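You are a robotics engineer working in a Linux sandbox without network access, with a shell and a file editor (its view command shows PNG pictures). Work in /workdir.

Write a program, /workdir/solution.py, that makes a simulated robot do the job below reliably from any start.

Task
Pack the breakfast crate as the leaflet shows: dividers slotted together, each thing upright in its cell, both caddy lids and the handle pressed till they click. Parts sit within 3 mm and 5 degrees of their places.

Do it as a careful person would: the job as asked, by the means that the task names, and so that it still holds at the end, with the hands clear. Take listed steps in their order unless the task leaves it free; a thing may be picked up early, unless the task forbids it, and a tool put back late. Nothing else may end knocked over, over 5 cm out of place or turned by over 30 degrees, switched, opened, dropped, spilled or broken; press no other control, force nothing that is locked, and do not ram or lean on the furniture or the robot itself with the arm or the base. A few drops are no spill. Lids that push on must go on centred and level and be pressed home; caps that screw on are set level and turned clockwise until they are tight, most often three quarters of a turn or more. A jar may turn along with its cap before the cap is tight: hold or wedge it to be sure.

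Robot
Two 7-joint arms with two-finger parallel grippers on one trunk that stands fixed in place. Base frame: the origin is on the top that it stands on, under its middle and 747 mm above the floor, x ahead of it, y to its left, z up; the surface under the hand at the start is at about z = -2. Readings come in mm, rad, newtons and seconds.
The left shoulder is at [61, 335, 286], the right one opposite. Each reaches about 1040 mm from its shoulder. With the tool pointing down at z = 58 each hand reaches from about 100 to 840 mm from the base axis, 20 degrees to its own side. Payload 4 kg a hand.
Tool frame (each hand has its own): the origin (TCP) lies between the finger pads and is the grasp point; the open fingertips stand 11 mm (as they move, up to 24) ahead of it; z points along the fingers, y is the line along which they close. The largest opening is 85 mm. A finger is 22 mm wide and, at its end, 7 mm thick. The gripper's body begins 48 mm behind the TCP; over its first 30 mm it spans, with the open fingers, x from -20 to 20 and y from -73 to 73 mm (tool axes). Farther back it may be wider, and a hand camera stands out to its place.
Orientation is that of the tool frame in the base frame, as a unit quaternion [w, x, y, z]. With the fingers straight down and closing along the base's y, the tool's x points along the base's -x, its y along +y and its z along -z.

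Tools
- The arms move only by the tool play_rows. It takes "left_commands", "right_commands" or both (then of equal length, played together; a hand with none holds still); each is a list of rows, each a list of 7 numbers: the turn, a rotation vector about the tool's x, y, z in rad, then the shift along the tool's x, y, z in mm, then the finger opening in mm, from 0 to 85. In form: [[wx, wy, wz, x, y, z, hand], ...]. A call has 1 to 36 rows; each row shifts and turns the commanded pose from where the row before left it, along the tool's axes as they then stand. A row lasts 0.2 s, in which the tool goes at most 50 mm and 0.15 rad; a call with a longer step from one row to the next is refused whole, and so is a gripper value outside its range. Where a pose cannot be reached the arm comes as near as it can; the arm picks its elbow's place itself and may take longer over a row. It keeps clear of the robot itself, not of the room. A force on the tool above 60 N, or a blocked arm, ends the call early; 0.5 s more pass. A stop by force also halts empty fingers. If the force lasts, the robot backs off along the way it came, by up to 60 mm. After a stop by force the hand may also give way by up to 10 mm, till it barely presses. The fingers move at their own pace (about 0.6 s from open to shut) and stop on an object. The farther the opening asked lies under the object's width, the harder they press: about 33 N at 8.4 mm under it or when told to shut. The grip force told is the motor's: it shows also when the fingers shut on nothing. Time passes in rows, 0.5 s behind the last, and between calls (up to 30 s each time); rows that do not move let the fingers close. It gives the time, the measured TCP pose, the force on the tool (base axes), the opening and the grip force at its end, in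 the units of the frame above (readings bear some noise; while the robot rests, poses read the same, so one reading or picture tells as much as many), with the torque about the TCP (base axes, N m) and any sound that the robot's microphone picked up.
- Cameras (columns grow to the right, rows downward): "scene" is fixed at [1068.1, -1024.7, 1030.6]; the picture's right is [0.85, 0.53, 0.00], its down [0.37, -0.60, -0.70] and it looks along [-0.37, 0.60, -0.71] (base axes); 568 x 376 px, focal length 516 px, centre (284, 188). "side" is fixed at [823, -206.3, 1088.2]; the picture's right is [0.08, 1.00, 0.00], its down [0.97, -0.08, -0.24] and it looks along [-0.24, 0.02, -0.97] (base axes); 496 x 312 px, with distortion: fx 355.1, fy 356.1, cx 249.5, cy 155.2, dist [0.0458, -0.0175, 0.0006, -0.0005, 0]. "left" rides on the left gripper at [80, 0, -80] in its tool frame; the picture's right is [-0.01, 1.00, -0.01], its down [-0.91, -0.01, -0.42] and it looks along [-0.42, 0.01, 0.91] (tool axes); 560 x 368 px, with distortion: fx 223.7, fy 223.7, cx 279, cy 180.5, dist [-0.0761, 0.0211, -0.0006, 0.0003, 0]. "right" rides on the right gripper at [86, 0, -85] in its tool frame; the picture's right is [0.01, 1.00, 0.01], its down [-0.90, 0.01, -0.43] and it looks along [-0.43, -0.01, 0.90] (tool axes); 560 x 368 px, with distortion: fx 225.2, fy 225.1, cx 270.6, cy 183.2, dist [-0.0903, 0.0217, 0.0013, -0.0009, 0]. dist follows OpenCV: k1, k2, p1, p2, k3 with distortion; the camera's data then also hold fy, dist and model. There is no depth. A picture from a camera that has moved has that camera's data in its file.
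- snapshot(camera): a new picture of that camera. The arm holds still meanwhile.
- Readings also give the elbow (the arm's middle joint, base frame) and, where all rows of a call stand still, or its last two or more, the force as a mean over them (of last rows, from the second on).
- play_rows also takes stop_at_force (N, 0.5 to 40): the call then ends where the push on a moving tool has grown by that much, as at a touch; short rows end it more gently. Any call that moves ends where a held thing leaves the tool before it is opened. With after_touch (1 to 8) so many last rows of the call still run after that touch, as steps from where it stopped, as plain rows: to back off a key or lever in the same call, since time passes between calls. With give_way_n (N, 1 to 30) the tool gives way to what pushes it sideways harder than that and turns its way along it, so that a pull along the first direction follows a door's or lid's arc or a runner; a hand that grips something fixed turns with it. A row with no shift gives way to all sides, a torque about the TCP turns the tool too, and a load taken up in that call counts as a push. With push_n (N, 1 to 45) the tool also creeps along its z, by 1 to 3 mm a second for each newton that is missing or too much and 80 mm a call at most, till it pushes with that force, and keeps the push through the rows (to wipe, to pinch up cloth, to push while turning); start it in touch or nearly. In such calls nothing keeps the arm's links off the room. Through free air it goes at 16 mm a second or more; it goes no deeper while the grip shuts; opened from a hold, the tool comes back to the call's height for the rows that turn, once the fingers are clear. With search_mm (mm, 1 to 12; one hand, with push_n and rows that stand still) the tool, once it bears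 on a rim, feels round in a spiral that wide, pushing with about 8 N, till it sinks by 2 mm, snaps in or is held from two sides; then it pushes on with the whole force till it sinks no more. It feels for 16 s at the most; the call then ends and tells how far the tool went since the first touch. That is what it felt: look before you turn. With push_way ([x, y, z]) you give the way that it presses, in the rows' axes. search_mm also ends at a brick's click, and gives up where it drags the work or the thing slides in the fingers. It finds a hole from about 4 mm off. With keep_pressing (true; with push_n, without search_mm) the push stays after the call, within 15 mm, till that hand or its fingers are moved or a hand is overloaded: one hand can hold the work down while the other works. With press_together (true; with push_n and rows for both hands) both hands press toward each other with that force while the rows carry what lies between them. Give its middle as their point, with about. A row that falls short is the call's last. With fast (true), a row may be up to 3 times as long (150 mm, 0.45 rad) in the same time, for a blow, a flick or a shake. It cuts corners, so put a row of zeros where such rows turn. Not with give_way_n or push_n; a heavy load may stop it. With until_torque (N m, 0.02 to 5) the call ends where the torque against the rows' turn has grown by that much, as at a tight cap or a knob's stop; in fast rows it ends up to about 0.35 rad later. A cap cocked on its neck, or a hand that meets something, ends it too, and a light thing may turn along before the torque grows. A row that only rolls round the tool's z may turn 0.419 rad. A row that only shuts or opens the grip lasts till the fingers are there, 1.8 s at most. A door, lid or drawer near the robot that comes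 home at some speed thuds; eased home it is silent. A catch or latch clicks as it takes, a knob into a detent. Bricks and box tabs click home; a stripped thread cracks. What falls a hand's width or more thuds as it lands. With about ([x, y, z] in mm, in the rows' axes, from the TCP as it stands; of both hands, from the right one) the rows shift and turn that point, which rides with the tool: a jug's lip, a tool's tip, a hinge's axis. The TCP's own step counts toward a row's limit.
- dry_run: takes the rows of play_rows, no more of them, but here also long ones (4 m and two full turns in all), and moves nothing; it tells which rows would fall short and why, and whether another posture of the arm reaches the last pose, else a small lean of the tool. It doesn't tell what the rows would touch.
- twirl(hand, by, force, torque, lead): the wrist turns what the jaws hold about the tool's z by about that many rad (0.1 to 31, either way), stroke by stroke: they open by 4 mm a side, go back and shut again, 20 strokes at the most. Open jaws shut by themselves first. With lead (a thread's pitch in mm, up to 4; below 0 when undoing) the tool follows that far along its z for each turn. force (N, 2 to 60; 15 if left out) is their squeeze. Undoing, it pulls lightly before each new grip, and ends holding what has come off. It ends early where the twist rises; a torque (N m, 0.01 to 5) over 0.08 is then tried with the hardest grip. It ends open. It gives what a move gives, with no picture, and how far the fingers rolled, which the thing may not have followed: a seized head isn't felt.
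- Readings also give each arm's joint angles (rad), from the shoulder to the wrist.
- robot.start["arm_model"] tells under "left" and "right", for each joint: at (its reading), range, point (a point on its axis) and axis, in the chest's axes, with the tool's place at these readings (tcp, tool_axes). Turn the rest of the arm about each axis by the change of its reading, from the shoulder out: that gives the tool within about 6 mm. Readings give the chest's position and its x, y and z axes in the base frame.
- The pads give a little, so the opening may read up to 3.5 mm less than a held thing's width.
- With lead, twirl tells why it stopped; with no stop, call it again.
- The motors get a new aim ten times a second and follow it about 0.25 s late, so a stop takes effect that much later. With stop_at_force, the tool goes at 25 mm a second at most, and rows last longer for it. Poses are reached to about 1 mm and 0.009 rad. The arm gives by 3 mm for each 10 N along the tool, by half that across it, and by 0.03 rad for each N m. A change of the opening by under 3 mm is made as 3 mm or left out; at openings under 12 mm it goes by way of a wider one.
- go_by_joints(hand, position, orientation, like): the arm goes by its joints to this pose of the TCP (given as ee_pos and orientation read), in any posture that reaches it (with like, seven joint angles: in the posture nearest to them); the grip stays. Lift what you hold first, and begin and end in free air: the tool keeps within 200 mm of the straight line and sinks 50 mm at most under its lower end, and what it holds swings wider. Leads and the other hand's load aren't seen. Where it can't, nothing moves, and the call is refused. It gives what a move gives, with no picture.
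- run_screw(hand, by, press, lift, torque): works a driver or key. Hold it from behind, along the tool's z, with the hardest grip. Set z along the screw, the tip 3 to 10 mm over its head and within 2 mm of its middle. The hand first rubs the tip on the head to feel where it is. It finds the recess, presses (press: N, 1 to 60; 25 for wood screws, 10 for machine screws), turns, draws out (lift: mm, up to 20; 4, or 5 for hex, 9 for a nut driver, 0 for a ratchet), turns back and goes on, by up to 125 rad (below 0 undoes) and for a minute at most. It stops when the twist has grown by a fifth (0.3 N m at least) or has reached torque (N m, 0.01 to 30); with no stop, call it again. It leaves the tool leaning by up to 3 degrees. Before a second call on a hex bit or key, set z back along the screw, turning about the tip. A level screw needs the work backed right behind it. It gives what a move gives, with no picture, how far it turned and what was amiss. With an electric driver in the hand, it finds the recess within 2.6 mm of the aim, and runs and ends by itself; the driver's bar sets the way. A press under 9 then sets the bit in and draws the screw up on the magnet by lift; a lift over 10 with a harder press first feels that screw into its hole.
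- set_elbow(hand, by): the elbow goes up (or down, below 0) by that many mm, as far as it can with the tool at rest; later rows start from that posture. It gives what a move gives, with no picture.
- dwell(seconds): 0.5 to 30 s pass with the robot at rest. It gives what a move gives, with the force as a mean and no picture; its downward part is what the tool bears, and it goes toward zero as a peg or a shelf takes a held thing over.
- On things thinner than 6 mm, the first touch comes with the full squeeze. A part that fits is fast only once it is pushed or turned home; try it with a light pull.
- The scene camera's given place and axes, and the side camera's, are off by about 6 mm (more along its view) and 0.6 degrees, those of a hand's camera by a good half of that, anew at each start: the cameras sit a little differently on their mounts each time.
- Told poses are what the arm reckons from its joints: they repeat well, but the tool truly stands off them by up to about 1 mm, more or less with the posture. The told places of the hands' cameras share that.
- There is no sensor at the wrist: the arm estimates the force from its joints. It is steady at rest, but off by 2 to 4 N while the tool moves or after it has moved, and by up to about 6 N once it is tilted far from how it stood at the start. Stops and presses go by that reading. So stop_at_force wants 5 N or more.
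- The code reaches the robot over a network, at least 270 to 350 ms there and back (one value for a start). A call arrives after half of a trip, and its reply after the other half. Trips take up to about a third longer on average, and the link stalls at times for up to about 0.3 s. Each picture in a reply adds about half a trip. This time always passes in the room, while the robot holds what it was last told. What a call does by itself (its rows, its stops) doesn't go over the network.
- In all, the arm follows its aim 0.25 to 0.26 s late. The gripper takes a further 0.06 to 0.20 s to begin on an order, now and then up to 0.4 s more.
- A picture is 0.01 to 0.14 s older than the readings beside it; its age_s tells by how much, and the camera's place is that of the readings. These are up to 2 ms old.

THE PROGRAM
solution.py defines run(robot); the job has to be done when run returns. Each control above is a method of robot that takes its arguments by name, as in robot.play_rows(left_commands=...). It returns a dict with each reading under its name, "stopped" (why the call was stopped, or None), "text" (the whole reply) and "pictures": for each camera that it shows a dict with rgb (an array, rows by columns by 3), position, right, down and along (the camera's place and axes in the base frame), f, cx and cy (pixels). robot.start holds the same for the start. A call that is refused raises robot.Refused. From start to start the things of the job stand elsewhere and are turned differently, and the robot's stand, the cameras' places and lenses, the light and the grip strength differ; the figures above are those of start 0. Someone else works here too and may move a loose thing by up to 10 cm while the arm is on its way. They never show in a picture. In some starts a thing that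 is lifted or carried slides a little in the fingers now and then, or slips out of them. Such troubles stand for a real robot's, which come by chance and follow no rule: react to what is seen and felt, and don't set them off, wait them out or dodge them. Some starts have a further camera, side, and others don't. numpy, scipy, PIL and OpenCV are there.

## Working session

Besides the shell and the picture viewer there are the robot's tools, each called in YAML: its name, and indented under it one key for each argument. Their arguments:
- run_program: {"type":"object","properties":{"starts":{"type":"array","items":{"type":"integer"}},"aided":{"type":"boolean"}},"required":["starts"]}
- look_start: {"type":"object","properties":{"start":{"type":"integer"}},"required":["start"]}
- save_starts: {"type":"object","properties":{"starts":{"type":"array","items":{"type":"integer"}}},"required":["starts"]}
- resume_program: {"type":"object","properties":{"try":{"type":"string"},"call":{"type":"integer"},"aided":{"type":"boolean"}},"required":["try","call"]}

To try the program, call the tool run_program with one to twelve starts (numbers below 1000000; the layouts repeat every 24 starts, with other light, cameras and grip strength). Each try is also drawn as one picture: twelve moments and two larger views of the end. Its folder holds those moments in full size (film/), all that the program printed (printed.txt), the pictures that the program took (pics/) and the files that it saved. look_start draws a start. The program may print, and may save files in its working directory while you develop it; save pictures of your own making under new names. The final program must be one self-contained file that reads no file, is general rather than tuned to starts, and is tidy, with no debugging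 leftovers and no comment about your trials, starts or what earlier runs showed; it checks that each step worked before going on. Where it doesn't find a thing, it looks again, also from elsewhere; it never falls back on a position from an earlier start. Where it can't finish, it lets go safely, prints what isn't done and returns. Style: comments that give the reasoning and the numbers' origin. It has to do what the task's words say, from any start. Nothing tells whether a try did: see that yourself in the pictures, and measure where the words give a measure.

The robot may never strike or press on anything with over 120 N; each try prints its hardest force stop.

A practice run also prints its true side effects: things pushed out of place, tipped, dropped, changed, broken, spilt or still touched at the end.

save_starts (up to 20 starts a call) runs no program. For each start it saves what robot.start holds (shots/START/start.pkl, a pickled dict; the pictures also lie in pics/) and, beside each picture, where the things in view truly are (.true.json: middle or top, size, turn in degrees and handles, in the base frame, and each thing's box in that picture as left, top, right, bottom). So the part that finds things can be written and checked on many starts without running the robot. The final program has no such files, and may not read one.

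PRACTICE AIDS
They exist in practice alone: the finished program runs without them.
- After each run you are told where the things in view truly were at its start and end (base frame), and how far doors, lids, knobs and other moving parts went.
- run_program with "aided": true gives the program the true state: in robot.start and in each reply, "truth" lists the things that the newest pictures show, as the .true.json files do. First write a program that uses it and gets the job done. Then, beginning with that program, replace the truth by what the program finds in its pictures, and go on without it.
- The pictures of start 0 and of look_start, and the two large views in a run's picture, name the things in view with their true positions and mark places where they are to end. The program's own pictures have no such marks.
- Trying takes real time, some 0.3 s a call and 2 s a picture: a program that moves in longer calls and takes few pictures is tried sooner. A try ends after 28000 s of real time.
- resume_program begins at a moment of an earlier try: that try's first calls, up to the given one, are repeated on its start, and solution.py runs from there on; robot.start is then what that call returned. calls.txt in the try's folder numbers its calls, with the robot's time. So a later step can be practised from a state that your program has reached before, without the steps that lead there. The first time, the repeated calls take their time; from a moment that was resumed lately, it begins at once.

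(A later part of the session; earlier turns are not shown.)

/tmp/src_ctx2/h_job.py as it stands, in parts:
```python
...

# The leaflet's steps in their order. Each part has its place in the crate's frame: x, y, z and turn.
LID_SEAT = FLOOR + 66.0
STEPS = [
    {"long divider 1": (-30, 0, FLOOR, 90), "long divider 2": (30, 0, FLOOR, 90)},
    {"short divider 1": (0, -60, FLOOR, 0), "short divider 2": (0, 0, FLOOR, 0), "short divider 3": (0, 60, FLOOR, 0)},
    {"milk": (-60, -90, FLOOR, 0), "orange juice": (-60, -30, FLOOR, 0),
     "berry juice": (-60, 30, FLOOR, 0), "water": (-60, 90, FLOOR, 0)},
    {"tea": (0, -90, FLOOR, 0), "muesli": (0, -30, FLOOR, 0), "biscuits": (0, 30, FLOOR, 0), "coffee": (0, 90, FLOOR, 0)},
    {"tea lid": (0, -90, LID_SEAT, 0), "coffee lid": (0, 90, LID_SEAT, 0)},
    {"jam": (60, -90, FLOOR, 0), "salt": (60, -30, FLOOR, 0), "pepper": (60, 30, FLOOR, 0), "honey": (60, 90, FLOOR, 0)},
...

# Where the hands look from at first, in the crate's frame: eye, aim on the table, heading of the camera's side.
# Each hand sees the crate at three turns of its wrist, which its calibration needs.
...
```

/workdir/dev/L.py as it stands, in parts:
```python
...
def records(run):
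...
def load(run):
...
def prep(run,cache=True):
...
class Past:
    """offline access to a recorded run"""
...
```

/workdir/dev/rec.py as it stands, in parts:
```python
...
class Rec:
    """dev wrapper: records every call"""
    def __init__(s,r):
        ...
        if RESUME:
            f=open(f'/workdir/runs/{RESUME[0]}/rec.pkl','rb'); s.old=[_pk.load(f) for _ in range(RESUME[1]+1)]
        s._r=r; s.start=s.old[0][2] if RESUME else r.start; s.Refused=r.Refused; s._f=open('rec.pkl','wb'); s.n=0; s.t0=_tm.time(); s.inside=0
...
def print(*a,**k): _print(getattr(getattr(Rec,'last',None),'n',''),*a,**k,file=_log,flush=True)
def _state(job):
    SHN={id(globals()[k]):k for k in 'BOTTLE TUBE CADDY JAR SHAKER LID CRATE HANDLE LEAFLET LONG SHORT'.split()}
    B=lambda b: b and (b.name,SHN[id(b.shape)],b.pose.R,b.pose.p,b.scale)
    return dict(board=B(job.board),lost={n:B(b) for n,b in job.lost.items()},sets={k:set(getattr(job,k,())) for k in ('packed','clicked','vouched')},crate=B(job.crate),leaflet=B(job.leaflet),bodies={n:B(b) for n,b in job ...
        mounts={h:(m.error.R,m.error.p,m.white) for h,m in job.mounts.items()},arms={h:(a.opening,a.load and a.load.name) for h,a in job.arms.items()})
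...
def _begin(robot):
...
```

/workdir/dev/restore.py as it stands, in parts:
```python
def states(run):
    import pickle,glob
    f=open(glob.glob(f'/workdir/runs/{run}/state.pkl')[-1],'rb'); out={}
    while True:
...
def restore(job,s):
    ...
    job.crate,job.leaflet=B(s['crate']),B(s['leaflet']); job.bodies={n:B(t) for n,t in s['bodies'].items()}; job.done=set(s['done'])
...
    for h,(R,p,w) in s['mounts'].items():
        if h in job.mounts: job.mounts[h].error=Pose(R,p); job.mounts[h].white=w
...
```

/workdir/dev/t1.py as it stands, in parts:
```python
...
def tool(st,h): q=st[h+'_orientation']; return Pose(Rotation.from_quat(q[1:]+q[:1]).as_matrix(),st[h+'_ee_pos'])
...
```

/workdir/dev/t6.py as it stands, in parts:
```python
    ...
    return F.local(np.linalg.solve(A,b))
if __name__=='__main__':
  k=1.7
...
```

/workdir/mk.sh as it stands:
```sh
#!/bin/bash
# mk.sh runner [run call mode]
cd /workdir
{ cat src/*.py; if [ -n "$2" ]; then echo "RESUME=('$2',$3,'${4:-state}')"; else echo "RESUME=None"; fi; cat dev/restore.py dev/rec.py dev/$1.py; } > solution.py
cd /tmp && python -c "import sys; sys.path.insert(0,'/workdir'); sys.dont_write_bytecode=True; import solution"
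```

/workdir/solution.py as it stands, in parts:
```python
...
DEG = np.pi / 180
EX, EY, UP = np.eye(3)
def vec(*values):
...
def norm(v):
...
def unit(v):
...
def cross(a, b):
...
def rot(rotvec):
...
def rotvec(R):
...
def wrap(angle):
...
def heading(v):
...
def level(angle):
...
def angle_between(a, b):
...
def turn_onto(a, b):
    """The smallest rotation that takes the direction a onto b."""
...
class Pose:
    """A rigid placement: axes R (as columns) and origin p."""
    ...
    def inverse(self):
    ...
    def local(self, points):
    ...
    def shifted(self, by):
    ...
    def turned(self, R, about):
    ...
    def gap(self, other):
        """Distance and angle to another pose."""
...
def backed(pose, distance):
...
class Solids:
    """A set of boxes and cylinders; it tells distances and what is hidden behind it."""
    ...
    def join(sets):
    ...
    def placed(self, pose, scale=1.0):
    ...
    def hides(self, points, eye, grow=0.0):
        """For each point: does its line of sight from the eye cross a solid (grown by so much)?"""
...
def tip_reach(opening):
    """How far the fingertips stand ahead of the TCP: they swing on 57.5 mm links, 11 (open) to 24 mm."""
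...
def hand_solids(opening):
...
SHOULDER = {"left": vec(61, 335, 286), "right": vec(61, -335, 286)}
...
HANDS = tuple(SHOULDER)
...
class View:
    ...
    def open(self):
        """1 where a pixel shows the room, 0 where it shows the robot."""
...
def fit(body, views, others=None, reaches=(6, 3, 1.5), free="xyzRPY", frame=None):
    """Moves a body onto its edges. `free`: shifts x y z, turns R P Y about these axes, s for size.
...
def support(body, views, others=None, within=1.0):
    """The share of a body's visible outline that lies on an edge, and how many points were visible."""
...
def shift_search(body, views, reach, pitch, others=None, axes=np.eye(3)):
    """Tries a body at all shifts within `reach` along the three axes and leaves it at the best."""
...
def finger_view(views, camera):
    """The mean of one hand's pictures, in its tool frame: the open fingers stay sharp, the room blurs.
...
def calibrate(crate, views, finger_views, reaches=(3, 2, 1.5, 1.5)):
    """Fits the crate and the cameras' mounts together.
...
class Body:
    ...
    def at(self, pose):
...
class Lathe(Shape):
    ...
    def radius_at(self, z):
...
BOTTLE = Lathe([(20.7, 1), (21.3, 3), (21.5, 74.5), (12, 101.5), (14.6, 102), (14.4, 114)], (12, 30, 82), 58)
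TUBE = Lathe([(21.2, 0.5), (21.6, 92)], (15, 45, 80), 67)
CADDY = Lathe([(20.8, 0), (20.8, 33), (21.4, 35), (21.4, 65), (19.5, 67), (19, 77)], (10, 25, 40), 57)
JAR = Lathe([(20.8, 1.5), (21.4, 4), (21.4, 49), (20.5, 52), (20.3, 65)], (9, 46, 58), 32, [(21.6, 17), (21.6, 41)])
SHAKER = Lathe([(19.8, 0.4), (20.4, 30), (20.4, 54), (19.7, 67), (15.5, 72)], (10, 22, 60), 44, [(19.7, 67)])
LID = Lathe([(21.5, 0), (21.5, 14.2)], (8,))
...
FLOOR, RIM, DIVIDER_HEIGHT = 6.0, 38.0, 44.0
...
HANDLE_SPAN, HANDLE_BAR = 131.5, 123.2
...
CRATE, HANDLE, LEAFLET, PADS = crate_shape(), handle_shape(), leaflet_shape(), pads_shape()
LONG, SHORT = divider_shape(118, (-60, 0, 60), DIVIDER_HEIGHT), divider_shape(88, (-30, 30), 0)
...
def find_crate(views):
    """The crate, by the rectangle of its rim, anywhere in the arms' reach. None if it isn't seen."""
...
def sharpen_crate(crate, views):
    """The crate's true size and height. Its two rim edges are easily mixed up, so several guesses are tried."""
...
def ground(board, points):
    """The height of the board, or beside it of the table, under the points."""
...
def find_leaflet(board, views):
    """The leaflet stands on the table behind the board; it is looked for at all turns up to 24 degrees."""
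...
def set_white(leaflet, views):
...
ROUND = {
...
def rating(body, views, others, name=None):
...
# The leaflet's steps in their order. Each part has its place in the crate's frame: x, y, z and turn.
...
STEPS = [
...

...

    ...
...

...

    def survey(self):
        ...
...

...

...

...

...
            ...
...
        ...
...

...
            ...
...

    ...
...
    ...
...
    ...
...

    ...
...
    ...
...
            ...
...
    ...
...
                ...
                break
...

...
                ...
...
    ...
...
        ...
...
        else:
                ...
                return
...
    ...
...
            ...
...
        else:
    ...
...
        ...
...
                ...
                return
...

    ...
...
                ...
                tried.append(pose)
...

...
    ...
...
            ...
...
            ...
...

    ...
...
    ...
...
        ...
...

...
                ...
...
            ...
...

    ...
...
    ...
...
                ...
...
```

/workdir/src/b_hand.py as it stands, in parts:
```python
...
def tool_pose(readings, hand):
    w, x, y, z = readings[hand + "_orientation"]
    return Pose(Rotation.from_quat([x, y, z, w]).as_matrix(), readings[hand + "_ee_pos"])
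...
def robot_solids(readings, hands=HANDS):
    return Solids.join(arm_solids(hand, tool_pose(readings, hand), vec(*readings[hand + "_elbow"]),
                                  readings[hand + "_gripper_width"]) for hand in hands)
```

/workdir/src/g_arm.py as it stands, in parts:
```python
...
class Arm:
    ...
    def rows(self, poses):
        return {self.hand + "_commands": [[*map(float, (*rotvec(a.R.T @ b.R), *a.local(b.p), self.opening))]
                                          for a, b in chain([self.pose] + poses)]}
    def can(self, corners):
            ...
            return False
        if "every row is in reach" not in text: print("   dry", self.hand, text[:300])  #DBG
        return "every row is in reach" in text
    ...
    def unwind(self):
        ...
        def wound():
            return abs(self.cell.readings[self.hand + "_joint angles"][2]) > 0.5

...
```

```bash
cd /workdir && grep -c "def take_post" src/g_arm.py && rm src/h_job.py && cat > src/h_grasp.py <<'EOF'


# ----------------------------------------------------------------------------------------------
# Grasps
# ----------------------------------------------------------------------------------------------

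class Grasp:
    """A tool pose in a body's frame, with the width held, the opening on the way in, and a merit (0 at best)."""

    def __init__(self, tips, way, yaw, width, opening, merit):
        self.pose = Pose(tool_axes(way, yaw), tips - way * tip_reach(width))
        self.width, self.opening, self.merit = width, opening, merit


def top_grasps(body):
    """Grasps from above, with which a thing can go into its place."""
    shape, scale = body.shape, body.scale
    if shape is HANDLE:
        return [Grasp((HANDLE_BAR * scale - 18) * UP, -UP, yaw, 16 * scale, 45, 0) for yaw in (0, np.pi)]
    if shape in (LONG, SHORT):
        # A deep grip near the middle holds best; between close neighbours a narrow, shallow one has to do.
        return [Grasp(vec(x * scale, 0, body.height - depth), -UP, yaw, 4 * scale, opening,
                      -abs(x) / 30 + (depth - 24) / 6 + 1 - 16 / opening)
                for yaw in (0, np.pi) for depth in (5.2, 24) for opening in (8, 11, 16)
                for x in ((0, -30, 30, -60, 60) if shape is LONG else (0, -55, 55))]
    # As deep as leaves the fingertips above the dividers, and for a lid above the table.
    depth = {BOTTLE: 18, TUBE: 26, CADDY: 24, JAR: 18, SHAKER: 23, LID: 11.5}[shape]
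    width = 2 * scale * shape.radius_at(shape.height - np.arange(depth - 4)).max()
    return [Grasp((body.height - depth * scale) * UP, -UP, yaw, width, width + spare, 1.3 - 24 / spare)
            for yaw in np.arange(0, 360, 15) * DEG for spare in (9, 18)]


def side_grasps(body):
    """Grasps across a round thing that leave its top 40 mm free for the other hand."""
    grasps = []
    for z, pitch, around in itertools.product(np.arange(13, min(body.height - 42, 62), 8), (-35, -18, 0, 18, 35),
                                              np.arange(-45, 46, 15)):
        out = level(heading(body.pose.R[2]) + around * DEG)
        way = -np.cos(pitch * DEG) * out - np.sin(pitch * DEG) * UP
        width = 2 * body.scale * body.shape.radius_at(z / body.scale)
        merit = -abs(z - 0.4 * body.height) / 20 - abs(pitch) / 20 - abs(around) / 15
        grasps += [Grasp(z * UP + 13 * way, way, heading(out) + yaw, width, width + spare, merit + 1.2 - 24 / spare)
                   for yaw in (0, np.pi) for spare in (10, 20)]
    return grasps


def grasps_of(body):
    return top_grasps(body) if body.tilt < 30 * DEG else side_grasps(body)


def room_for(pose, opening, width, obstacles):
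    """The room that the fingers have on their way in to a grasp and as they close."""
    return min(clearance([backed(pose, back) for back in (0, 15, 60)], opening, obstacles),
               clearance([pose], width, obstacles))


def cramp(room):
    """What a lack of room takes off a grasp's merit. Places are known to about 1 mm, so below that it is steep."""
    return 10 * max(0.8 - room, 0) + 0.4 * max(8 - room, 0) if room > -2.5 else np.inf


def effort(hand, pose):
    """What an awkward posture takes off a merit."""
    worst = max(strain(hand, pose), strain(hand, backed(pose, 70)))
    return 8 * worst ** 2 + 0.4 * abs(posture(hand, pose)[3]) if worst < 1 else np.inf


def meeting_axes(give, take):
    """Turns of a body at which two hands, with these poses in its frame, come from either side and from above."""
    across = unit(give.z - take.z)
    down = unit(give.z + take.z - 0.01 * give.x)
    own = np.array([across, unit(cross(down, across)), unit(cross(across, cross(down, across)))])
    return [rot(bearing * DEG * UP) @ rot(tilt * DEG * EX) @ rot(slope * DEG * EY) @ FLIP @ own
            for bearing in range(0, 360, 15) for tilt in (-40, -20, 0, 20, 40) for slope in (-15, 0, 15)]
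EOF
cat > src/i_job.py <<'EOF'


# ----------------------------------------------------------------------------------------------
# The job
# ----------------------------------------------------------------------------------------------

# The leaflet's steps in their order. Each part has its place in the crate's frame: x, y, z and turn.
LID_SEAT = 68.0     # of a closed lid's lower rim, over its caddy's foot
STEPS = [
    {"long divider 1": (-30, 0, FLOOR, 90), "long divider 2": (30, 0, FLOOR, 90)},
    {"short divider 1": (0, -60, FLOOR, 0), "short divider 2": (0, 0, FLOOR, 0), "short divider 3": (0, 60, FLOOR, 0)},
    {"milk": (-60, -90, FLOOR, 0), "orange juice": (-60, -30, FLOOR, 0),
     "berry juice": (-60, 30, FLOOR, 0), "water": (-60, 90, FLOOR, 0)},
    {"tea": (0, -90, FLOOR, 0), "muesli": (0, -30, FLOOR, 0),
     "biscuits": (0, 30, FLOOR, 0), "coffee": (0, 90, FLOOR, 0)},
    {"tea lid": (0, -90, FLOOR + LID_SEAT, 0), "coffee lid": (0, 90, FLOOR + LID_SEAT, 0)},
    {"jam": (60, -90, FLOOR, 0), "salt": (60, -30, FLOOR, 0),
     "pepper": (60, 30, FLOOR, 0), "honey": (60, 90, FLOOR, 0)},
    {"handle": (0, 0, 13, 90)}]
PLACES = {name: place for step in STEPS for name, place in step.items()}
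SHAPES = {name: ROUND[name][0] if name in ROUND else {"long": LONG, "short": SHORT, "handle": HANDLE}[name.split()[0]]
          for name in PLACES}

# Where the hands look from at first, in the crate's frame: eye, aim on the table, heading of the camera's side.
# Each hand sees the crate at three turns of its wrist, which its calibration needs.
SURVEY = {
    "left": [((150, 0, 280), (20, 0), 0), ((-20, 30, 280), (-20, 30), 0), ((0, 230, 280), (0, 50), 90),
             ((30, 520, 330), (30, 330), 90), ((130, 400, 340), (50, 380), 0), ((110, 250, 300), (40, 250), 0),
             ((30, 150, 310), (30, 350), -90), ((0, -60, 280), (0, 40), -90)],
    "right": [((0, -520, 320), (0, -370), -90), ((0, -250, 280), (0, -70), -90), ((170, 0, 280), (40, 0), 0),
              ((200, -250, 320), (110, -250), 0), ((200, -470, 320), (110, -450), 0),
              ((-40, -420, 320), (-170, -420), 0), ((-40, -200, 320), (-170, -220), 0),
              ((-20, -10, 300), (-110, 0), 0), ((0, 60, 280), (0, -40), 90), ((0, -200, 320), (0, -380), 90)]}


class Lookout(Cell):
    """Finds and measures the parts."""

    def __init__(self, robot):
        super().__init__(robot)
        self.vouched = set()    # parts that one picture doubted and several then showed in the same place
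        self.tours = 0

    def loose(self):
        held = [arm.load for arm in self.arms.values()]
        return [body for name, body in self.bodies.items() if name not in self.packed and body not in held]

    def tour(self):
        """Both hands look over the whole table, each time from somewhat other places."""
        frame, views = self.board.pose, {}
        aside = 50 * level(2.4 * self.tours) * (self.tours > 0)
        self.tours += 1
        for hand, arm in self.arms.items():
            arm.other.park()
            views[hand] = [arm.look() for eye, aim, yaw in SURVEY[hand]
                           if arm.face(frame(eye) + aside, frame((*aim, 0)), heading(frame.x) + yaw * DEG)]
        return views

    def look_around(self, point):
        """Pictures of a spot from all sides, by the nearer hand."""
        arm = min(self.arms.values(), key=lambda arm: abs(norm(point - SHOULDER[arm.hand]) - 480))
        arm.other.park()
        yaw, spot = heading(point - SHOULDER[arm.hand]), vec(*point[:2], self.board.pose.p[2])
        return [arm.look() for turn in vec(0, 90, 180, 270) * DEG
                if arm.face(spot + 130 * level(yaw + turn) + 290 * UP, spot, yaw + np.sin(turn))]

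    def survey(self):
        self.crate = find_crate(list(self.first_views.values()))
        if not self.crate:
            raise Trouble("the crate isn't in sight")
        self.board = self.crate.at(self.crate.pose)
        views = self.tour()
        both = views["left"] + views["right"]
        fingers = [finger_view(views[hand], arm.camera) for hand, arm in self.arms.items()]
        self.crate = sharpen_crate(self.crate, both)
        calibrate(self.crate, both, fingers)
        self.board = self.crate.at(self.crate.pose)
        self.leaflet = find_leaflet(self.board, both)
        for hand in HANDS:
            set_white(self.leaflet, views[hand])
        self.find(set(PLACES) - set(ROUND), views["left"], self.board.point(20, 300, 0), 260)
        self.find(ROUND, views["right"] + views["left"][:1], self.board.point(-20, -220, 0), 470)

    def find(self, names, views, middle, reach):
        """Enters those of the named parts that are missing and that the pictures show near a point."""
        names = [name for name in PLACES if name in names and name not in self.bodies]
        for kinds in ((HANDLE,), (LONG, SHORT)):
            shapes = [SHAPES[name] for name in names if SHAPES[name] in kinds]
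            for body in find_bars(shapes, self.board, views, middle, reach, self.known()) if shapes else ():
                body.name = next(name for name in names if SHAPES[name] is body.shape and name not in self.bodies)
                self.bodies[body.name] = body
        if names := [name for name in names if name in ROUND]:
            found = find_round(names, self.board, self.leaflet, views, middle, reach, self.known())
            self.bodies.update({name: body for name, (_, body) in found.items()})

    def doubted(self, views, point, reach):
        """The loose parts near a point that the pictures should show at their places, but don't."""
        def missed(body):
            others = self.around(body)
            seen = fit(body.at(body.pose), views, others, (3, 2), "xy")
            if 20 < support(seen, views, others)[1] and rating(seen, views, others) < .5: print("   weak", body.name, round(rating(seen, views, others), 2), np.round(support(seen, views, others, 1.3), 2))  #DBG
            return support(seen, views, others)[1] > 20 and rating(seen, views, others) < 0.38

        return [body for body in self.loose() if norm((body.middle - point)[:2]) < reach and missed(body)]

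    def search(self, name):
        """Looks for lost parts where they were last and, if the named one is still missing, everywhere."""
        while self.lost:
            point = next(iter(self.lost.values())).middle
            views = self.look_around(point)
            for body in self.doubted(views, point, 200):
                self.lose(body)
            near = [self.lost.pop(n) for n, old in list(self.lost.items()) if norm((old.middle - point)[:2]) < 200]
            self.find(PLACES, views, point, 300)
            for old in near:
                print("   searched", old.name, old.pose.p.round(), "->", old.name in self.bodies and (self.bodies[old.name].pose.p.round(), round(self.bodies[old.name].tilt / DEG)))  #DBG
                if old.name in self.bodies and norm(self.bodies[old.name].middle - old.middle) < 5:
                    self.vouched.add(old.name)
        if name not in self.bodies:
            views = [view for some in self.tour().values() for view in some]
            for body in self.loose():
                if body in self.doubted(best_views(views, body.middle, 5), body.middle, 1):
                    del self.bodies[body.name]
            for y in (-300, 300):
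                self.find(PLACES, views, self.board.point(-20, y, 0), 450)
        if name not in self.bodies:
            raise Trouble("it isn't in sight")

    def look_at_crate(self, arm):
        """A picture from each hand. The crate, with all in it, is put where the working arm sees it, and the other
        picture is moved to agree: that takes out the arms' own errors, and the crate's creeping under pushes."""
        views, others = [arm.look(), arm.other.look()], self.around(self.crate)
        seen = [fit(self.crate.at(self.crate.pose), [view], others, (4, 2.5, 1.5, 1), "xyzY") for view in views]
        shares = [support(crate, [view], others)[0] for crate, view in zip(seen, views)]
        print("    anchor", arm.hand, *[self.crate.pose.local(c.pose.p).round(1) for c in seen], np.round(shares, 2))  #DBG
        if shares[0] < 0.5:
            self.find_crate_again()
            raise Trouble("the crate isn't where it was")
        self.move_crate(seen[0].pose)
        views[1].told = seen[0].pose * seen[1].pose.inverse() * views[1].told
        return views[:1 + (shares[1] > 0.5)]

    def find_crate_again(self):
        views = self.look_around(self.crate.middle)
        if found := find_crate(views):
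            turn = wrap(2 * (heading(found.pose.x) - heading(self.crate.pose.x))) / 2
            crate = self.crate.at(Pose(rot(turn * UP) @ self.crate.pose.R, (*found.pose.p[:2], self.crate.pose.p[2])))
            self.move_crate(fit(shift_search(crate, views, (8, 8, 0), 2), views, None, (3, 2, 1.5), "xyzY").pose)

    def move_crate(self, pose):
        change = pose * self.crate.pose.inverse()
        for body in [self.crate, *(self.bodies[name] for name in self.packed)]:
            body.pose = change * body.pose

    def measure_load(self, arm, views):
        """Finds how a part sits in the fingers. It can only shift and turn in the plane of the pads."""
        body, pads, others = arm.load, backed(arm.pose, -12), self.around(arm.load)
        before = body.pose  #DBG
        fit(body, views, others, (4, 2, 1, 1), "xzP", pads)
        tries = [(support(body, views, others)[0] + 0.1, body.pose)]
        for turn in range(-24, 25, 6) if tries[0][0] < 0.98 else ():
            slid = body.at(body.pose.turned(rot(turn * DEG * pads.y), pads.p))
            fit(shift_search(slid, views, (21, 0, 21), 1.5, others, pads.R), views, others, (4, 2, 1, 1), "xzP", pads)
            tries.append((support(slid, views, others)[0], slid.pose))
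        body.pose = max(tries, key=lambda pair: pair[0])[1]
        print("    load", ((body.pose.p - before.p) @ pads.R).round(1), round((rotvec(body.pose.R @ before.R.T) @ pads.y) / DEG, 1), [np.round(support(body, [v], others), 2).tolist() for v in views], "slid" * (body.pose is not tries[0][1]), round(max([t[0] for t in tries[1:]], default=0) - tries[0][0], 2))  #DBG
        arm.take_up(body)

    def measure_packed(self, name, views):
        """Fits a part that stands at its height in the crate. Returns its way off its place; None if it isn't there."""
        body, place = self.bodies[name], self.place_of(name)
        others = self.around(body, *(self.bodies.get(other) for other in self.group(name)))
        seen = body.at(Pose(place.R, (*body.pose.p[:2], place.p[2])))
        if name in ROUND:
            fit(shift_search(seen, views, (7, 7, 0), 1, others), views, others, (2, 1, 1), "xy")
        else:
            seen = fit(body.at(place), views, others, (3, 2, 1), "yzP", Pose(place.R, seen.middle))
        print("    packed", name, place.local(seen.pose.p).round(1), round(seen.tilt / DEG, 1), [np.round(support(seen, [v], others, 1.3), 2).tolist() for v in views], round(rating(seen, views, others), 2))  #DBG
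        if support(seen, views, others, 1.3)[0] < 0.45:
            return None
        for other in self.group(name):
            self.bodies[other].pose = self.place_of(other).shifted((seen.pose.p - place.p) * (name in ROUND))
        return seen.pose.p - place.p

    def group(self, name):
        """A part's name, and that of its caddy if it is a lid."""
        return {name, name.removesuffix(" lid")}

    def place_of(self, name):
        x, y, z, turn = PLACES[name]
        return Pose(self.crate.pose.R @ rot(turn * DEG * UP), self.crate.point(x, y, z))
EOF
cat > src/j_job.py <<'EOF'


class Job(Lookout):
    """Handles the parts."""

    def __init__(self, robot):
        super().__init__(robot)
        self.clicked, self.done = set(), set()
        self.failed = []        # tool poses of grasps that didn't work

    # Picking up

    def grasp_choices(self, bodies, *without):
        """(merit, (arm, body, grasp)) for any of the bodies, the best first."""
        obstacles = {body: self.obstacles(body, *without).near(body.middle, 450) for body in bodies}
        options = []
        for body, arm in itertools.product(bodies, self.arms.values()):
            for grasp in grasps_of(body):
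                pose = body.pose * grasp.pose
                crossing = max(0, -arm.side * self.board.pose.local(pose.p)[1]) / 150       # each arm has its own side
                cost = effort(arm.hand, pose) + crossing + 2 * sum(alike(pose, other) for other in self.failed)
                if cost < np.inf:
                    options.append((grasp.merit - cost, (arm, body, grasp)))

        def deduction(option):
            _, body, grasp = option
            return cramp(room_for(body.pose * grasp.pose, grasp.opening, grasp.width, obstacles[body]))

        return best_first(options, deduction)

    def best_merit(self, bodies, *without):
        return next(self.grasp_choices(bodies, *without), [-99])[0]

    def fetch(self, name, insist):
        """Picks a part up; of dividers, the one that is easiest to get at. Returns the arm that has it."""
        bodies = [self.bodies[name]] if name in ROUND else [b for b in self.loose() if b.shape is SHAPES[name]]
        merit = self.best_merit(bodies)
        if merit < -5:
            if not insist and name in ROUND:
                raise Trouble("it is hard to get at, and waits")
            near = [b for b in self.loose() if b not in bodies and min(norm(b.middle - a.middle) for a in bodies) < 160]
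            gains = {b: min(self.best_merit(bodies, b), self.best_merit([b])) - merit for b in near}
            print("  merit", round(merit, 1), {b.name: round(g, 1) for b, g in gains.items()})  #DBG
            if near and max(gains.values()) > 4:
                self.set_down(self.pick([max(near, key=gains.get)]))
        arm = self.pick(bodies)
        twin = self.bodies[name]
        twin.name, arm.load.name = arm.load.name, name
        self.bodies.update({twin.name: twin, name: arm.load})
        return arm

    def pick(self, bodies):
        tried = []
        for merit, (arm, body, grasp) in self.grasp_choices(bodies):
            pose = body.pose * grasp.pose
            if any(hand == arm.hand and alike(pose, other) for hand, other in tried):
                continue
            # It looks from above the tallest part, in case one has been put here meanwhile.
            hover = backed(pose, np.clip(self.board.pose.p[2] + 142 - pose.p[2], 60, 120))
            if strain(arm.hand, hover) > 0.8:
                hover = backed(pose, 60)
            print("  pick", body.name, arm.hand, round(merit, 1), "room", round(room_for(pose, grasp.opening, grasp.width, self.obstacles(body)), 1), round(grasp.opening), grasp.pose.p.round(), pose.p.round(), pose.z.round(2))  #DBG
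            arm.grip(85)
            if arm.reach(hover, [pose, pose.shifted(50 * UP)]):
                self.confirm(body, arm.look())
                self.close_on(arm, body, grasp)
                arm.take_up(body)
                arm.rise(50, 12)
                return arm
            tried.append((arm.hand, pose))
            if len(tried) == 6:
                break
        raise Trouble("no hand gets at it")

    def confirm(self, body, view):
        """Makes sure that a part and its neighbours are still there, and takes its place as this arm sees it."""
        seen = fit(body.at(body.pose), [view], self.around(body), (4, 2, 1), "xy" if body.name in ROUND else "xyY")
        print("    look", (seen.pose.p - body.pose.p).round(1), np.round(support(seen, [view], self.around(body)), 2), round(rating(seen, [view], self.around(body)), 2))  #DBG
        moved = {*self.doubted([view], body.middle, 180), *[body] * int(norm(seen.middle - body.middle) > 4)}
        if moved := [other for other in moved if other.name not in self.vouched]:
            for other in moved:
                self.lose(other)
            raise Trouble(f"the {moved[0].name} isn't where it was")
        if norm(seen.middle - body.middle) <= 4:
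            body.pose = seen.pose

    def close_on(self, arm, body, grasp):
        pose = body.pose * grasp.pose
        arm.grip(grasp.opening)
        arm.settle(backed(pose, 36))
        if arm.feel_to(pose) and pose.gap(arm.pose)[0] > 2:
            trouble = "the fingers met something on their way in"
        else:
            arm.settle(pose)
            arm.grip(0)
            print("    grip", arm.width, round(grasp.width, 1), pose.local(arm.pose.p).round(1), arm.force)  #DBG
            if max(grasp.width - 4, 2) < arm.width < grasp.width + 3:
                return
            trouble = f"the fingers closed to {arm.width:.0f} mm instead of {grasp.width:.0f}"
        self.failed.append(pose)
        arm.let_go(grasp.opening)
        if body in self.loose():
            self.lose(body)
        raise Trouble(trouble)

    def hand_over(self, giver):
        """A part that was picked up by its side goes to the other hand, which takes it by its top."""
        taker, body, give = giver.other, giver.load, giver.hold.inverse()
        opening = giver.width + 16
        fingers = hand_solids(opening).placed(give)
        grasps = sorted(top_grasps(body), key=lambda g: cramp(room_for(g.pose, g.opening, g.width, fingers) - 4)
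                        - g.merit - abs(g.pose.y @ give.y))[:2]
        options = []
        for x, y, z in itertools.product((-40, 50), (-270, -135, 0, 135, 270), (200, 270)):
            spot = self.board.point(x, y, z)
            # Beside the crate if it can be, so that what slips doesn't fall into it.
            cost = 2 * (abs(y) < 200) + z / 50 + norm(spot - giver.pose.p) / 300
            for R in meeting_axes(give, grasps[0].pose):
                held = Pose(R, spot - R @ give.p)
                if (R @ (give.z - grasps[0].pose.z))[1] * giver.side < -0.5:
                    leans = sum(angle_between(R @ tool.z, -UP) ** 2 for tool in (give, grasps[0].pose))
                    options += [(-cost - 2 * leans, (held * give, held * grasp.pose, grasp)) for grasp in grasps]
        obstacles = self.obstacles(body)

        def deduction(option):
            total = effort(giver.hand, option[0]) + effort(taker.hand, option[1])
            poses = [*option[:2], *(backed(pose, 70) for pose in option[:2])]
            return total if total < np.inf and clearance(poses, 85, obstacles) > 25 else np.inf

        tried = []
        for merit, (offer, take, grasp) in best_first(options, deduction):
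            if any(alike(offer, a) and alike(take, b) for a, b in tried):
                continue
            print("  meet", round(merit, 1), self.board.pose.local(offer.p).round(), offer.z.round(2), take.z.round(2), "room", round(room_for(grasp.pose, grasp.opening, grasp.width, fingers), 1))  #DBG
            taker.grip(85)
            if giver.reach(offer, [backed(offer, 70)]) and taker.travel(backed(take, 70), [take]):
                break
            tried.append((offer, take))
            if len(tried) == 5:
                raise Trouble("the hands can't meet")
        else:
            raise Trouble("the hands can't meet")
        views = [giver.look(), taker.look()]
        self.measure_load(giver, views)
        self.close_on(taker, body, grasp)
        giver.load = None
        body.pose = taker.pose * grasp.pose.inverse()
        taker.take_up(body)
        giver.let_go(opening, 70)
        return taker

    def set_down(self, arm):
        """Puts what an arm holds on a free spot: upright if it is held by its top, else lying."""
        body, board = arm.load, self.board
        things, obstacles = self.around(body), self.obstacles(body)
        lean = turn_onto(body.pose.z, UP) if held_by_top(arm) else turn_onto(arm.pose.z, -UP)
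        level_body = rot((heading(board.pose.x) - heading(lean @ arm.pose.x)) * UP) @ lean @ body.pose.R
        options = []
        for x, y, turn in itertools.product((-60, 30, 120), (*range(-360, 361, 40), -432, 432), (0, 90, 180, 270)):
            laid = Pose(rot(turn * DEG * UP) @ level_body)
            points = laid(body.shape.cloud * body.scale)
            laid = laid.shifted(board.point(x, y, 0) - (*points.mean(0)[:2], points[:, 2].min()))
            below = ground(board, points + laid.p)
            if np.ptp(below) == 0:      # wholly on the board or wholly beside it
                pose = laid.shifted((below[0] - board.pose.p[2]) * UP) * arm.hold.inverse()
                room = things.distance(points + laid.p).min()
                if room > 12:
                    options.append((min(room, 80) / 10 - norm(pose.p - arm.pose.p) / 150 - effort(arm.hand, pose), pose))
        opening = max(arm.width + 14, 16)
        for _, pose in itertools.islice(best_first(options, lambda p: cramp(clearance([p], opening, obstacles))), 6):
            print("  set down", body.name, board.pose.local(pose.p).round())  #DBG
            if arm.reach(pose.shifted(40 * UP), [pose]):
                arm.touch_down(pose)
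                print("    down", (arm.pose.p - pose.p).round(1), arm.force)  #DBG
                arm.let_go(opening)
                return
        raise Trouble("there is no free spot for it")

    # Putting in

    def attend(self, name, choices, opening, height):
        """Brings an arm over a part's place, at the best of some (arm, pose), and the other to watch from aside."""
        body = self.bodies[name]
        obstacles = self.obstacles(*(self.bodies[other] for other in self.group(name)))

        def deduction(choice):
            arm, pose = choice
            # The other hand watches from the front corner on its side, and sees most along the pads' normal.
            corner = self.crate.pose.R @ level(-arm.side * 50 * DEG)
            return (effort(arm.hand, pose) + cramp(room_for(pose, opening, opening, obstacles))
                    + 2 * abs(pose.x @ corner) + 0.3 * pose.gap(arm.pose)[1] + pose.gap(arm.pose)[0] / 100)

        tried = []
        for _, (arm, pose) in best_first(((0, choice) for choice in choices), deduction):
            if not any(alike(pose, other) for other in tried) and len(tried) < 4:
                hover = pose.shifted(height * UP)
                self.watch(arm.other, body.at(self.place_of(name)), pose)
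                if arm.reach(hover, [pose]):
                    return arm, pose
                tried.append(pose)
        raise Trouble("its place is out of reach")

    def watch(self, arm, body, worker):
        """Takes an arm's camera to where it sees a place in the crate, past the other hand that will work there."""
        target = body.pose.p + 65 * UP if body.shape is not LID else body.top
        path = [planned_solids(arm.other.hand, worker.shifted(rise * UP)) for rise in (60, 0, 120)]
        screens = Solids.join([self.around(*(self.bodies[other] for other in self.group(body.name))), path[0]])
        points = target + np.array([22 * level(a) + z * UP for a in range(6) for z in (-5, 15)])
        options = []
        for bearing, rise, distance in itertools.product(np.arange(0, 360, 15) * DEG, (33, 45), (270, 340)):
            eye = target + distance * (np.cos(rise * DEG) * level(bearing) + np.sin(rise * DEG) * UP)
            if self.crate.pose.local(eye)[1] * arm.side > -50:
                merit = (3 * abs(level(bearing) @ worker.y) - 10 * screens.hides(points, eye).mean() - distance / 70
                         - rise / 15)
                for turn in range(-90, 91, 30):
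                    pose = arm.viewpoint(eye, target, bearing + turn * DEG)
                    options.append((merit - abs(turn) / 90 - 0.5 * pose.gap(arm.pose)[1], pose))
        arm.take_post(options, Solids.join(path))

    def put(self, arm):
        body, name = arm.load, arm.load.name
        opening = max(arm.width + 10, 16)
        turns = [self.place_of(name) * Pose(rot(a * DEG * UP)) for a in range(0, 360, 10 if name in ROUND else 180)]
        # Heights over the seat: where the part begins to go in, and where it is measured.
        entry = {LID: 12, HANDLE: 28, LONG: 33}.get(body.shape, 45)
        _, pose = self.attend(name, [(arm, turn * arm.hold.inverse()) for turn in turns], opening, entry + 20)
        for nudge in ((0, 0), (1, 0), (-1, 0), (0, 1), (0, -1)):
            views = self.look_at_crate(arm)
            self.measure_load(arm, views)
            place = self.place_of(name)
            if body.shape is LID and (off := self.measure_packed(name.removesuffix(" lid"), views)) is not None:
                place = place.shifted(off)
            if name in ROUND:
                place.R = turn_onto(body.pose.z, UP) @ body.pose.R
            elif place.x @ body.pose.x < 0:
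                place.R = place.R @ rot(np.pi * UP)
            planned, pose = pose, place * Pose(p=(*nudge, 0)) * arm.hold.inverse()
            if planned.gap(pose)[1] > 4 * DEG and clearance([pose], opening, self.obstacles(body)) < 0:
                raise Trouble("it has turned in the fingers")
            arm.settle(pose.shifted((entry + 7) * UP))
            if name in ROUND and body.shape is not LID and not arm.feel_to(pose.shifted(4 * UP)):
                arm.settle(pose.shifted(4 * UP))
            arm.touch_down(pose)
            print("    down", place.local(body.pose.p).round(1), arm.force, self.clicks)  #DBG
            if body.shape in (LID, HANDLE) or name not in ROUND and arm.pose.p[2] - pose.p[2] > 2.5:
                self.push(arm, name, 12)
                print("    pushed", place.local(body.pose.p).round(1), arm.force, self.clicks)  #DBG
            if arm.pose.p[2] - pose.p[2] < {LID: 12, HANDLE: 8}.get(body.shape, 3):
                self.packed.add(name)
                arm.let_go(opening)
                return
            arm.go([pose.shifted((entry + 20) * UP)], 10)
        raise Trouble("it doesn't go in")

    def push(self, arm, name, force):
        clicks = self.clicks
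        arm.play([arm.pose] * 6, push_n=force)
        if self.clicks > clicks:
            self.clicked.add(name)

    def stand_over(self, name):
        """Brings the better placed arm, open, over a part in the crate. Returns it, and its grasp of the part."""
        body = self.bodies[name]
        grasps = top_grasps(body)
        grasps = [g for g in grasps if g.opening == grasps[0].opening] if name in ROUND else \
            [g for g in grasps if g.merit == 0]
        choices = {(arm, self.place_of(name) * grasp.pose): grasp for arm in self.arms.values() for grasp in grasps}
        arm, pose = self.attend(name, choices, grasps[0].opening, 65)
        arm.grip(85)
        return arm, choices[arm, pose]

    def press(self, name):
        """Presses a lid or the handle with the shut fingertips, harder each time, until it clicks."""
        arm, grasp = self.stand_over(name)
        body = self.bodies[name]
        arm.grip(0)
        pose = Pose((self.place_of(name) * grasp.pose).R, body.top + tip_reach(0) * UP)
        arm.settle(pose.shifted(10 * UP))
        arm.touch_down(pose)
        print("    on top", round(arm.pose.p[2] - tip_reach(0) - body.height - self.place_of(name).p[2], 1), arm.force)  #DBG
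        clicks = self.clicks
        for force in (15, 28, 40):
            top = arm.pose
            arm.play([top.shifted(-depth * UP) for depth in (*range(4, 37, 4), 28, 20)], stop_at_force=force, after_touch=2)
            print("    press", force, (arm.pose.p - top.p).round(1), arm.force, self.clicks)  #DBG
            arm.go([top.shifted(3 * UP)], 10)
            arm.touch_down(top)
            print("    on top", round(arm.pose.p[2] - tip_reach(0) - body.height - self.place_of(name).p[2], 1), arm.force)  #DBG
            if self.clicks > clicks:
                self.clicked.add(name)
                break
        arm.rise(50)
        if name not in self.clicked:
            raise Trouble("it didn't click")

    def check(self, name):
        """Measures where a part sits. One that is more than 1.8 mm off is moved, so as to stay well within 3 mm."""
        for _ in range(3):
            arm, grasp = self.stand_over(name)
            body, off = self.bodies[name], self.measure_packed(name, self.look_at_crate(arm))
            if off is None:
                self.lose(body)
                raise Trouble("it isn't seen in its place")
            if norm(off) < (1.8 if name in ROUND else 3):
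                return
            self.close_on(arm, body, grasp)
            pose = self.place_of(name) * grasp.pose
            arm.settle(pose.shifted(1.2 * UP))
            arm.touch_down(pose)
            body.pose = arm.pose * grasp.pose.inverse()
            arm.let_go(grasp.opening)
        raise Trouble("it doesn't stay in the middle of its place")

    # The order of work

    def holder(self):
        return next((arm for arm in self.arms.values() if arm.load), None)

    def advance(self, name, insist):
        """Takes a part from where it is now to its place."""
        arm = self.holder()
        if arm and arm.load.name != name:
            self.set_down(arm)
        if not self.holder():
            self.search(name)
        if name not in self.packed:
            arm = self.holder() or self.fetch(name, insist)
            self.put(arm if held_by_top(arm) else self.hand_over(arm))
        if SHAPES[name] in (LID, HANDLE) and name not in self.clicked:
            self.press(name)
        self.check(name)

    def pack(self):
        for step in STEPS:
            waiting, tries = [name for name in step if name not in self.done], dict.fromkeys(step, 0)
            while waiting:
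                name = waiting.pop(0)
                print(name, self.readings["clock"])  #DBG
                try:
                    self.advance(name, insist=tries[name] > 0 or not waiting)
                    self.done.add(name)
                except (Trouble, self.robot.Refused) as trouble:
                    print(f"{name}: {trouble}")
                    tries[name] += 1
                    if tries[name] < 6:     # what is in the hand goes on; else the others of the step come first
                        waiting.insert(0 if self.holder() and tries[name] != 3 else len(waiting), name)


def held_by_top(arm):
    return arm.hold.z[2] < -0.8
EOF
cat > dev/run1.py <<'EOF'
def run(robot):
    robot=Rec(robot)
    try:
        job=_begin(robot)
        print({n:(job.crate.pose.local(b.pose.p)[:2].round().tolist(),round(b.tilt/DEG)) for n,b in job.bodies.items() if b.tilt>.2})
        job.pack()
        for a in job.arms.values(): a.park()
        _print('undone',[n for n in PLACES if n not in job.done])
        print('CRATE',job.crate.pose.p,heading(job.crate.pose.x)/DEG,job.crate.scale)
    except Exception: print(_tb.format_exc()); _print('error')
    print('real',_tm.time()-robot.t0,robot.inside)
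EOF
python - <<'EOF'
def sub(path, old, new):
    s=open(path).read(); assert old in s,(path,old); open(path,'w').write(s.replace(old,new))
sub('dev/rec.py',"return dict(crate=B(job.crate),","return dict(board=B(job.board),lost={n:B(b) for n,b in job.lost.items()},sets={k:set(getattr(job,k,())) for k in ('packed','clicked','vouched')},crate=B(job.crate),")
sub('dev/restore.py',"    for h,(R,p,w)","    job.board=B(s.get('board') or s['crate']); job.lost={n:B(t) for n,t in s.get('lost',{}).items()}; job.tours=1\n    for k,v in s.get('sets',{}).items(): setattr(job,k,set(v))\n    for h,(R,p,w)")
EOF
./mk.sh run1 && grep -n "^def \|^class " solution.py | wc -l
```

```text
1
109
```

```bash
cd /workdir/dev && ls ../src && cat > mock.py <<'EOF'
from L import *
import builtins
LOG=[]
def print(*a): LOG.append(' '.join(str(x) for x in a))
class Mock:
    class Refused(Exception): pass
    def __init__(s,P):
        s.start=P.start; s.rd=dict(P.at(999).readings); s.n=0; s.rows=0
    def dry_run(s,**k):
        for r in k.values():
            if len(r)>36: LOG.append('   # too many dry rows'); raise s.Refused()
        return {'text':'every row is in reach'}
    def play_rows(s,**k):
        s.rd=rd=dict(s.rd); s.n+=1
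        for h in HANDS:
            rd[h+'_joint angles']=[0]*7
            if h+'_commands' not in k: continue
            p=tool_pose(rd,h); R=k[h+'_commands']; assert len(R)<=36
            for r in R:
                assert norm(r[:3])<=.15 and norm(r[3:6])<=50,r
                p=p*Pose(rot(r[:3]),r[3:6])
            rd['clock']+=.2*len(R)+1
            rd[h+'_ee_pos']=p.p; rd[h+'_orientation']=np.roll(Rotation.from_matrix(p.R).as_quat(),1); rd[h+'_elbow']=posture(h,p)[0]
            rd[h+'_gripper_width']=r[6] or s.w.get(h,0)
        rd['stopped']=None; return rd
    w={}
class J(Job):
    def snapshot(s,c): return None
    def confirm(s,b,v): pass
    def look_at_crate(s,arm): 
        e=arm.other.pose*arm.other.camera; LOG.append(f'    eye {s.crate.pose.local(e.p).round()} {abs(unit((e.p-arm.pose.p)*(1,1,0))@arm.pose.y):.2f}'); return []
    def measure_load(s,a,v): pass
    def measure_packed(s,n,v): s.bodies[n].pose=s.place_of(n); return np.zeros(3)
    def close_on(s,arm,b,g): s.robot.w[arm.hand]=g.width; Job.close_on(s,arm,b,g)
    def press(s,n): s.clicked.add(n); Job.press(s,n)
Arm.touch_down=lambda s,p: s.go([p],5)
def old_state(run):
    cf=f'/workdir/runs/{run}/state.pkl'
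    if os.path.exists(cf): return
    crate,H,V,M=prep(run); R=records(run)
    class X: start=R[0][2]
    j=Job(X); j.mounts=M; j.crate=crate; j.board=crate.at(crate.pose); j.leaflet=find_leaflet(crate,H); set_white(j.leaflet,H[:8]); set_white(j.leaflet,H[8:])
    j.find(set(PLACES)-set(ROUND),H[:8],crate.point(20,300,0),260); j.find(ROUND,H[8:]+H[:1],crate.point(-20,-220,0),470)
    s=open('rec.py').read(); exec(s[s.index('def _state'):s.index('_sf=')],globals()); pickle.dump((999,_state(j)),open(cf,'wb'))
if __name__=='__main__':
  for pat in sys.argv[2:]:
    for run in sorted(glob.glob('/workdir/runs/'+pat)):
        run=os.path.basename(run); old_state(run); P=Past(run); m=Mock(P); j=J(m); j.readings=m.rd; restore(j,P.S[max(P.S)]); LOG[:]=[]; t=time.time(); m.play_rows()
        j.readings=m.rd
        try: j.pack()
        finally:
            builtins.print('==',run,'calls',m.n,'clock',round(m.rd['clock']),'cpu',round(time.time()-t),'undone',[n for n in PLACES if n not in j.done])
            import re
            for l in LOG:
                if sys.argv[1]=='all' or re.search(r': |no way|meet|#|merit',l) or (' pick ' in l and float(re.search(r'(left|right) (\S+)',l)[2])<-4): builtins.print(l[:200])
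EOF
python mock.py all 011_start40 2>&1 | tail -90
```

```text
a_geom.py
b_hand.py
c_view.py
d_shapes.py
e_find.py
f_round.py
g_arm.py
h_grasp.py
i_job.py
j_job.py
biscuits: no hand gets at it
tea lid 477.49999999999903
  pick tea lid left -2.2 room 2.7 61 [ 0.  0. 25.] [659.  79.  33.] [ 0.02 -0.03 -1.  ]
    grip 43.41826739255877 43.4 [0. 0. 0.] [ 1.8 -1.   0.9]
    down [0. 0. 0.] [ 1.8 -1.   0.9] 0
    pushed [0. 0. 0.] [ 1.8 -1.   0.9] 0
    on top 0.0 [ 1.8 -1.   0.9]
    press 15 [  0.   0. -20.] [ 1.8 -1.   0.9] 0
    on top 0.0 [ 1.8 -1.   0.9]
    press 28 [  0.   0. -20.] [ 1.8 -1.   0.9] 0
    on top 0.0 [ 1.8 -1.   0.9]
    press 40 [  0.   0. -20.] [ 1.8 -1.   0.9] 0
    on top 0.0 [ 1.8 -1.   0.9]
coffee lid 539.2999999999995
  pick coffee lid left -3.3 room 1.2 61 [ 0.  0. 25.] [611.  18.  33.] [-0.04 -0.05 -1.  ]
    grip 43.41826739255877 43.4 [0. 0. 0.] [ 1.8 -1.   0.9]
    down [0. 0. 0.] [ 1.8 -1.   0.9] 0
    pushed [0. 0. 0.] [ 1.8 -1.   0.9] 0
    on top 0.0 [ 1.8 -1.   0.9]
    press 15 [  0.   0. -20.] [ 1.8 -1.   0.9] 0
    on top 0.0 [ 1.8 -1.   0.9]
    press 28 [  0.   0. -20.] [ 1.8 -1.   0.9] 0
    on top 0.0 [ 1.8 -1.   0.9]
    press 40 [  0.   0. -20.] [ 1.8 -1.   0.9] 0
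    on top 0.0 [ 1.8 -1.   0.9]
jam 596.5000000000005
  pick jam right -0.1 room 42.8 59 [ 0.  0. 70.] [ 575. -223.   78.] [ 0.  0. -1.]
    grip 41.39881309523046 41.4 [0. 0. 0.] [ 0.8  0.3 -0.2]
    down [-0.  0. -0.] [ 0.8  0.3 -0.2] 0
salt 624.7000000000006
  pick salt right -0.0 room 49.4 59 [ 0.  0. 72.] [ 444. -334.   80.] [ 0.  0. -1.]
    grip 41.19686766549762 41.2 [0. 0. 0.] [ 0.8  0.3 -0.2]
    down [-0.  0. -0.] [ 0.8  0.3 -0.2] 0
pepper 652.5000000000009
  pick pepper right -0.1 room 33.0 59 [ 0.  0. 72.] [ 626. -104.   80.] [ 0.  0. -1.]
    grip 41.19686766549762 41.2 [0. 0. 0.] [ 0.8  0.3 -0.2]
    down [ 0.  0. -0.] [ 0.8  0.3 -0.2] 0
honey 679.5000000000013
  pick honey right -0.0 room 47.4 59 [ 0.  0. 70.] [ 641. -318.   78.] [ 0.  0. -1.]
    grip 41.39881309523046 41.4 [0. 0. 0.] [ 0.8  0.3 -0.2]
    down [-0. -0. -0.] [ 0.8  0.3 -0.2] 0
handle 711.9000000000015
  pick handle left -0.1 room 98.1 45 [  0.   0. 131.] [497. 480. 130.] [ 0.  0. -1.]
    grip 16.15563437862652 16.2 [0. 0. 0.] [ 1.8 -1.   0.9]
    down [0. 0. 0.] [ 1.8 -1.   0.9] 0
    pushed [0. 0. 0.] [ 1.8 -1.   0.9] 0
    on top 0.0 [ 1.8 -1.   0.9]
    press 15 [  0.   0. -20.] [ 1.8 -1.   0.9] 0
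    on top 0.0 [ 1.8 -1.   0.9]
    press 28 [  0.   0. -20.] [ 1.8 -1.   0.9] 0
    on top 0.0 [ 1.8 -1.   0.9]
    press 40 [  0.   0. -20.] [ 1.8 -1.   0.9] 0
    on top 0.0 [ 1.8 -1.   0.9]
== 011_start40 calls 347 clock 774 cpu 247 undone ['orange juice', 'biscuits']
    eye [ 213. -148.  256.] 0.85
    eye [ 167. -206.  256.] 0.69
    eye [ 227. -206.  256.] 0.69
    eye [ 227. -206.  256.] 0.69
    eye [ 197. -267.  256.] 0.72
    eye [ 197. -267.  256.] 0.72
    eye [-164. -157.  218.] 0.69
    eye [-164. -157.  218.] 0.69
    eye [-164.  -96.  218.] 0.69
    eye [-164.  -96.  218.] 0.69
    eye [ 137. -297.  256.] 1.00
    eye [  96. -254.  218.] 1.00
    eye [103. 187. 218.] 0.99
    eye [103. 187. 218.] 1.00
    eye [103. 247. 218.] 0.98
    eye [103. 247. 218.] 1.00
    eye [164.  66. 218.] 0.98
    eye [164.  66. 218.] 1.00
    eye [ 157. -194.  218.] 1.00
    eye [ 157. -194.  218.] 1.00
    eye [117. 284. 218.] 1.00
    eye [117. 284. 218.] 0.97
    eye [ 157. -254.  236.] 1.00
    eye [ 157. -254.  236.] 1.00
    eye [  -5. -136.  236.] 0.75
    eye [157. -73. 236.] 1.00
    eye [178. 103. 218.] 1.00
    eye [178. 103. 218.] 0.97
    eye [178. 163. 218.] 1.00
    eye [178. 163. 218.] 1.00
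    eye [178. 224. 218.] 0.97
    eye [178. 224. 218.] 0.97
    eye [178. 284. 218.] 0.99
    eye [ 169. -108.  218.] 0.96
    eye [-220.  -54.  225.] 0.97
    eye [-220.  -54.  225.] 0.97
```

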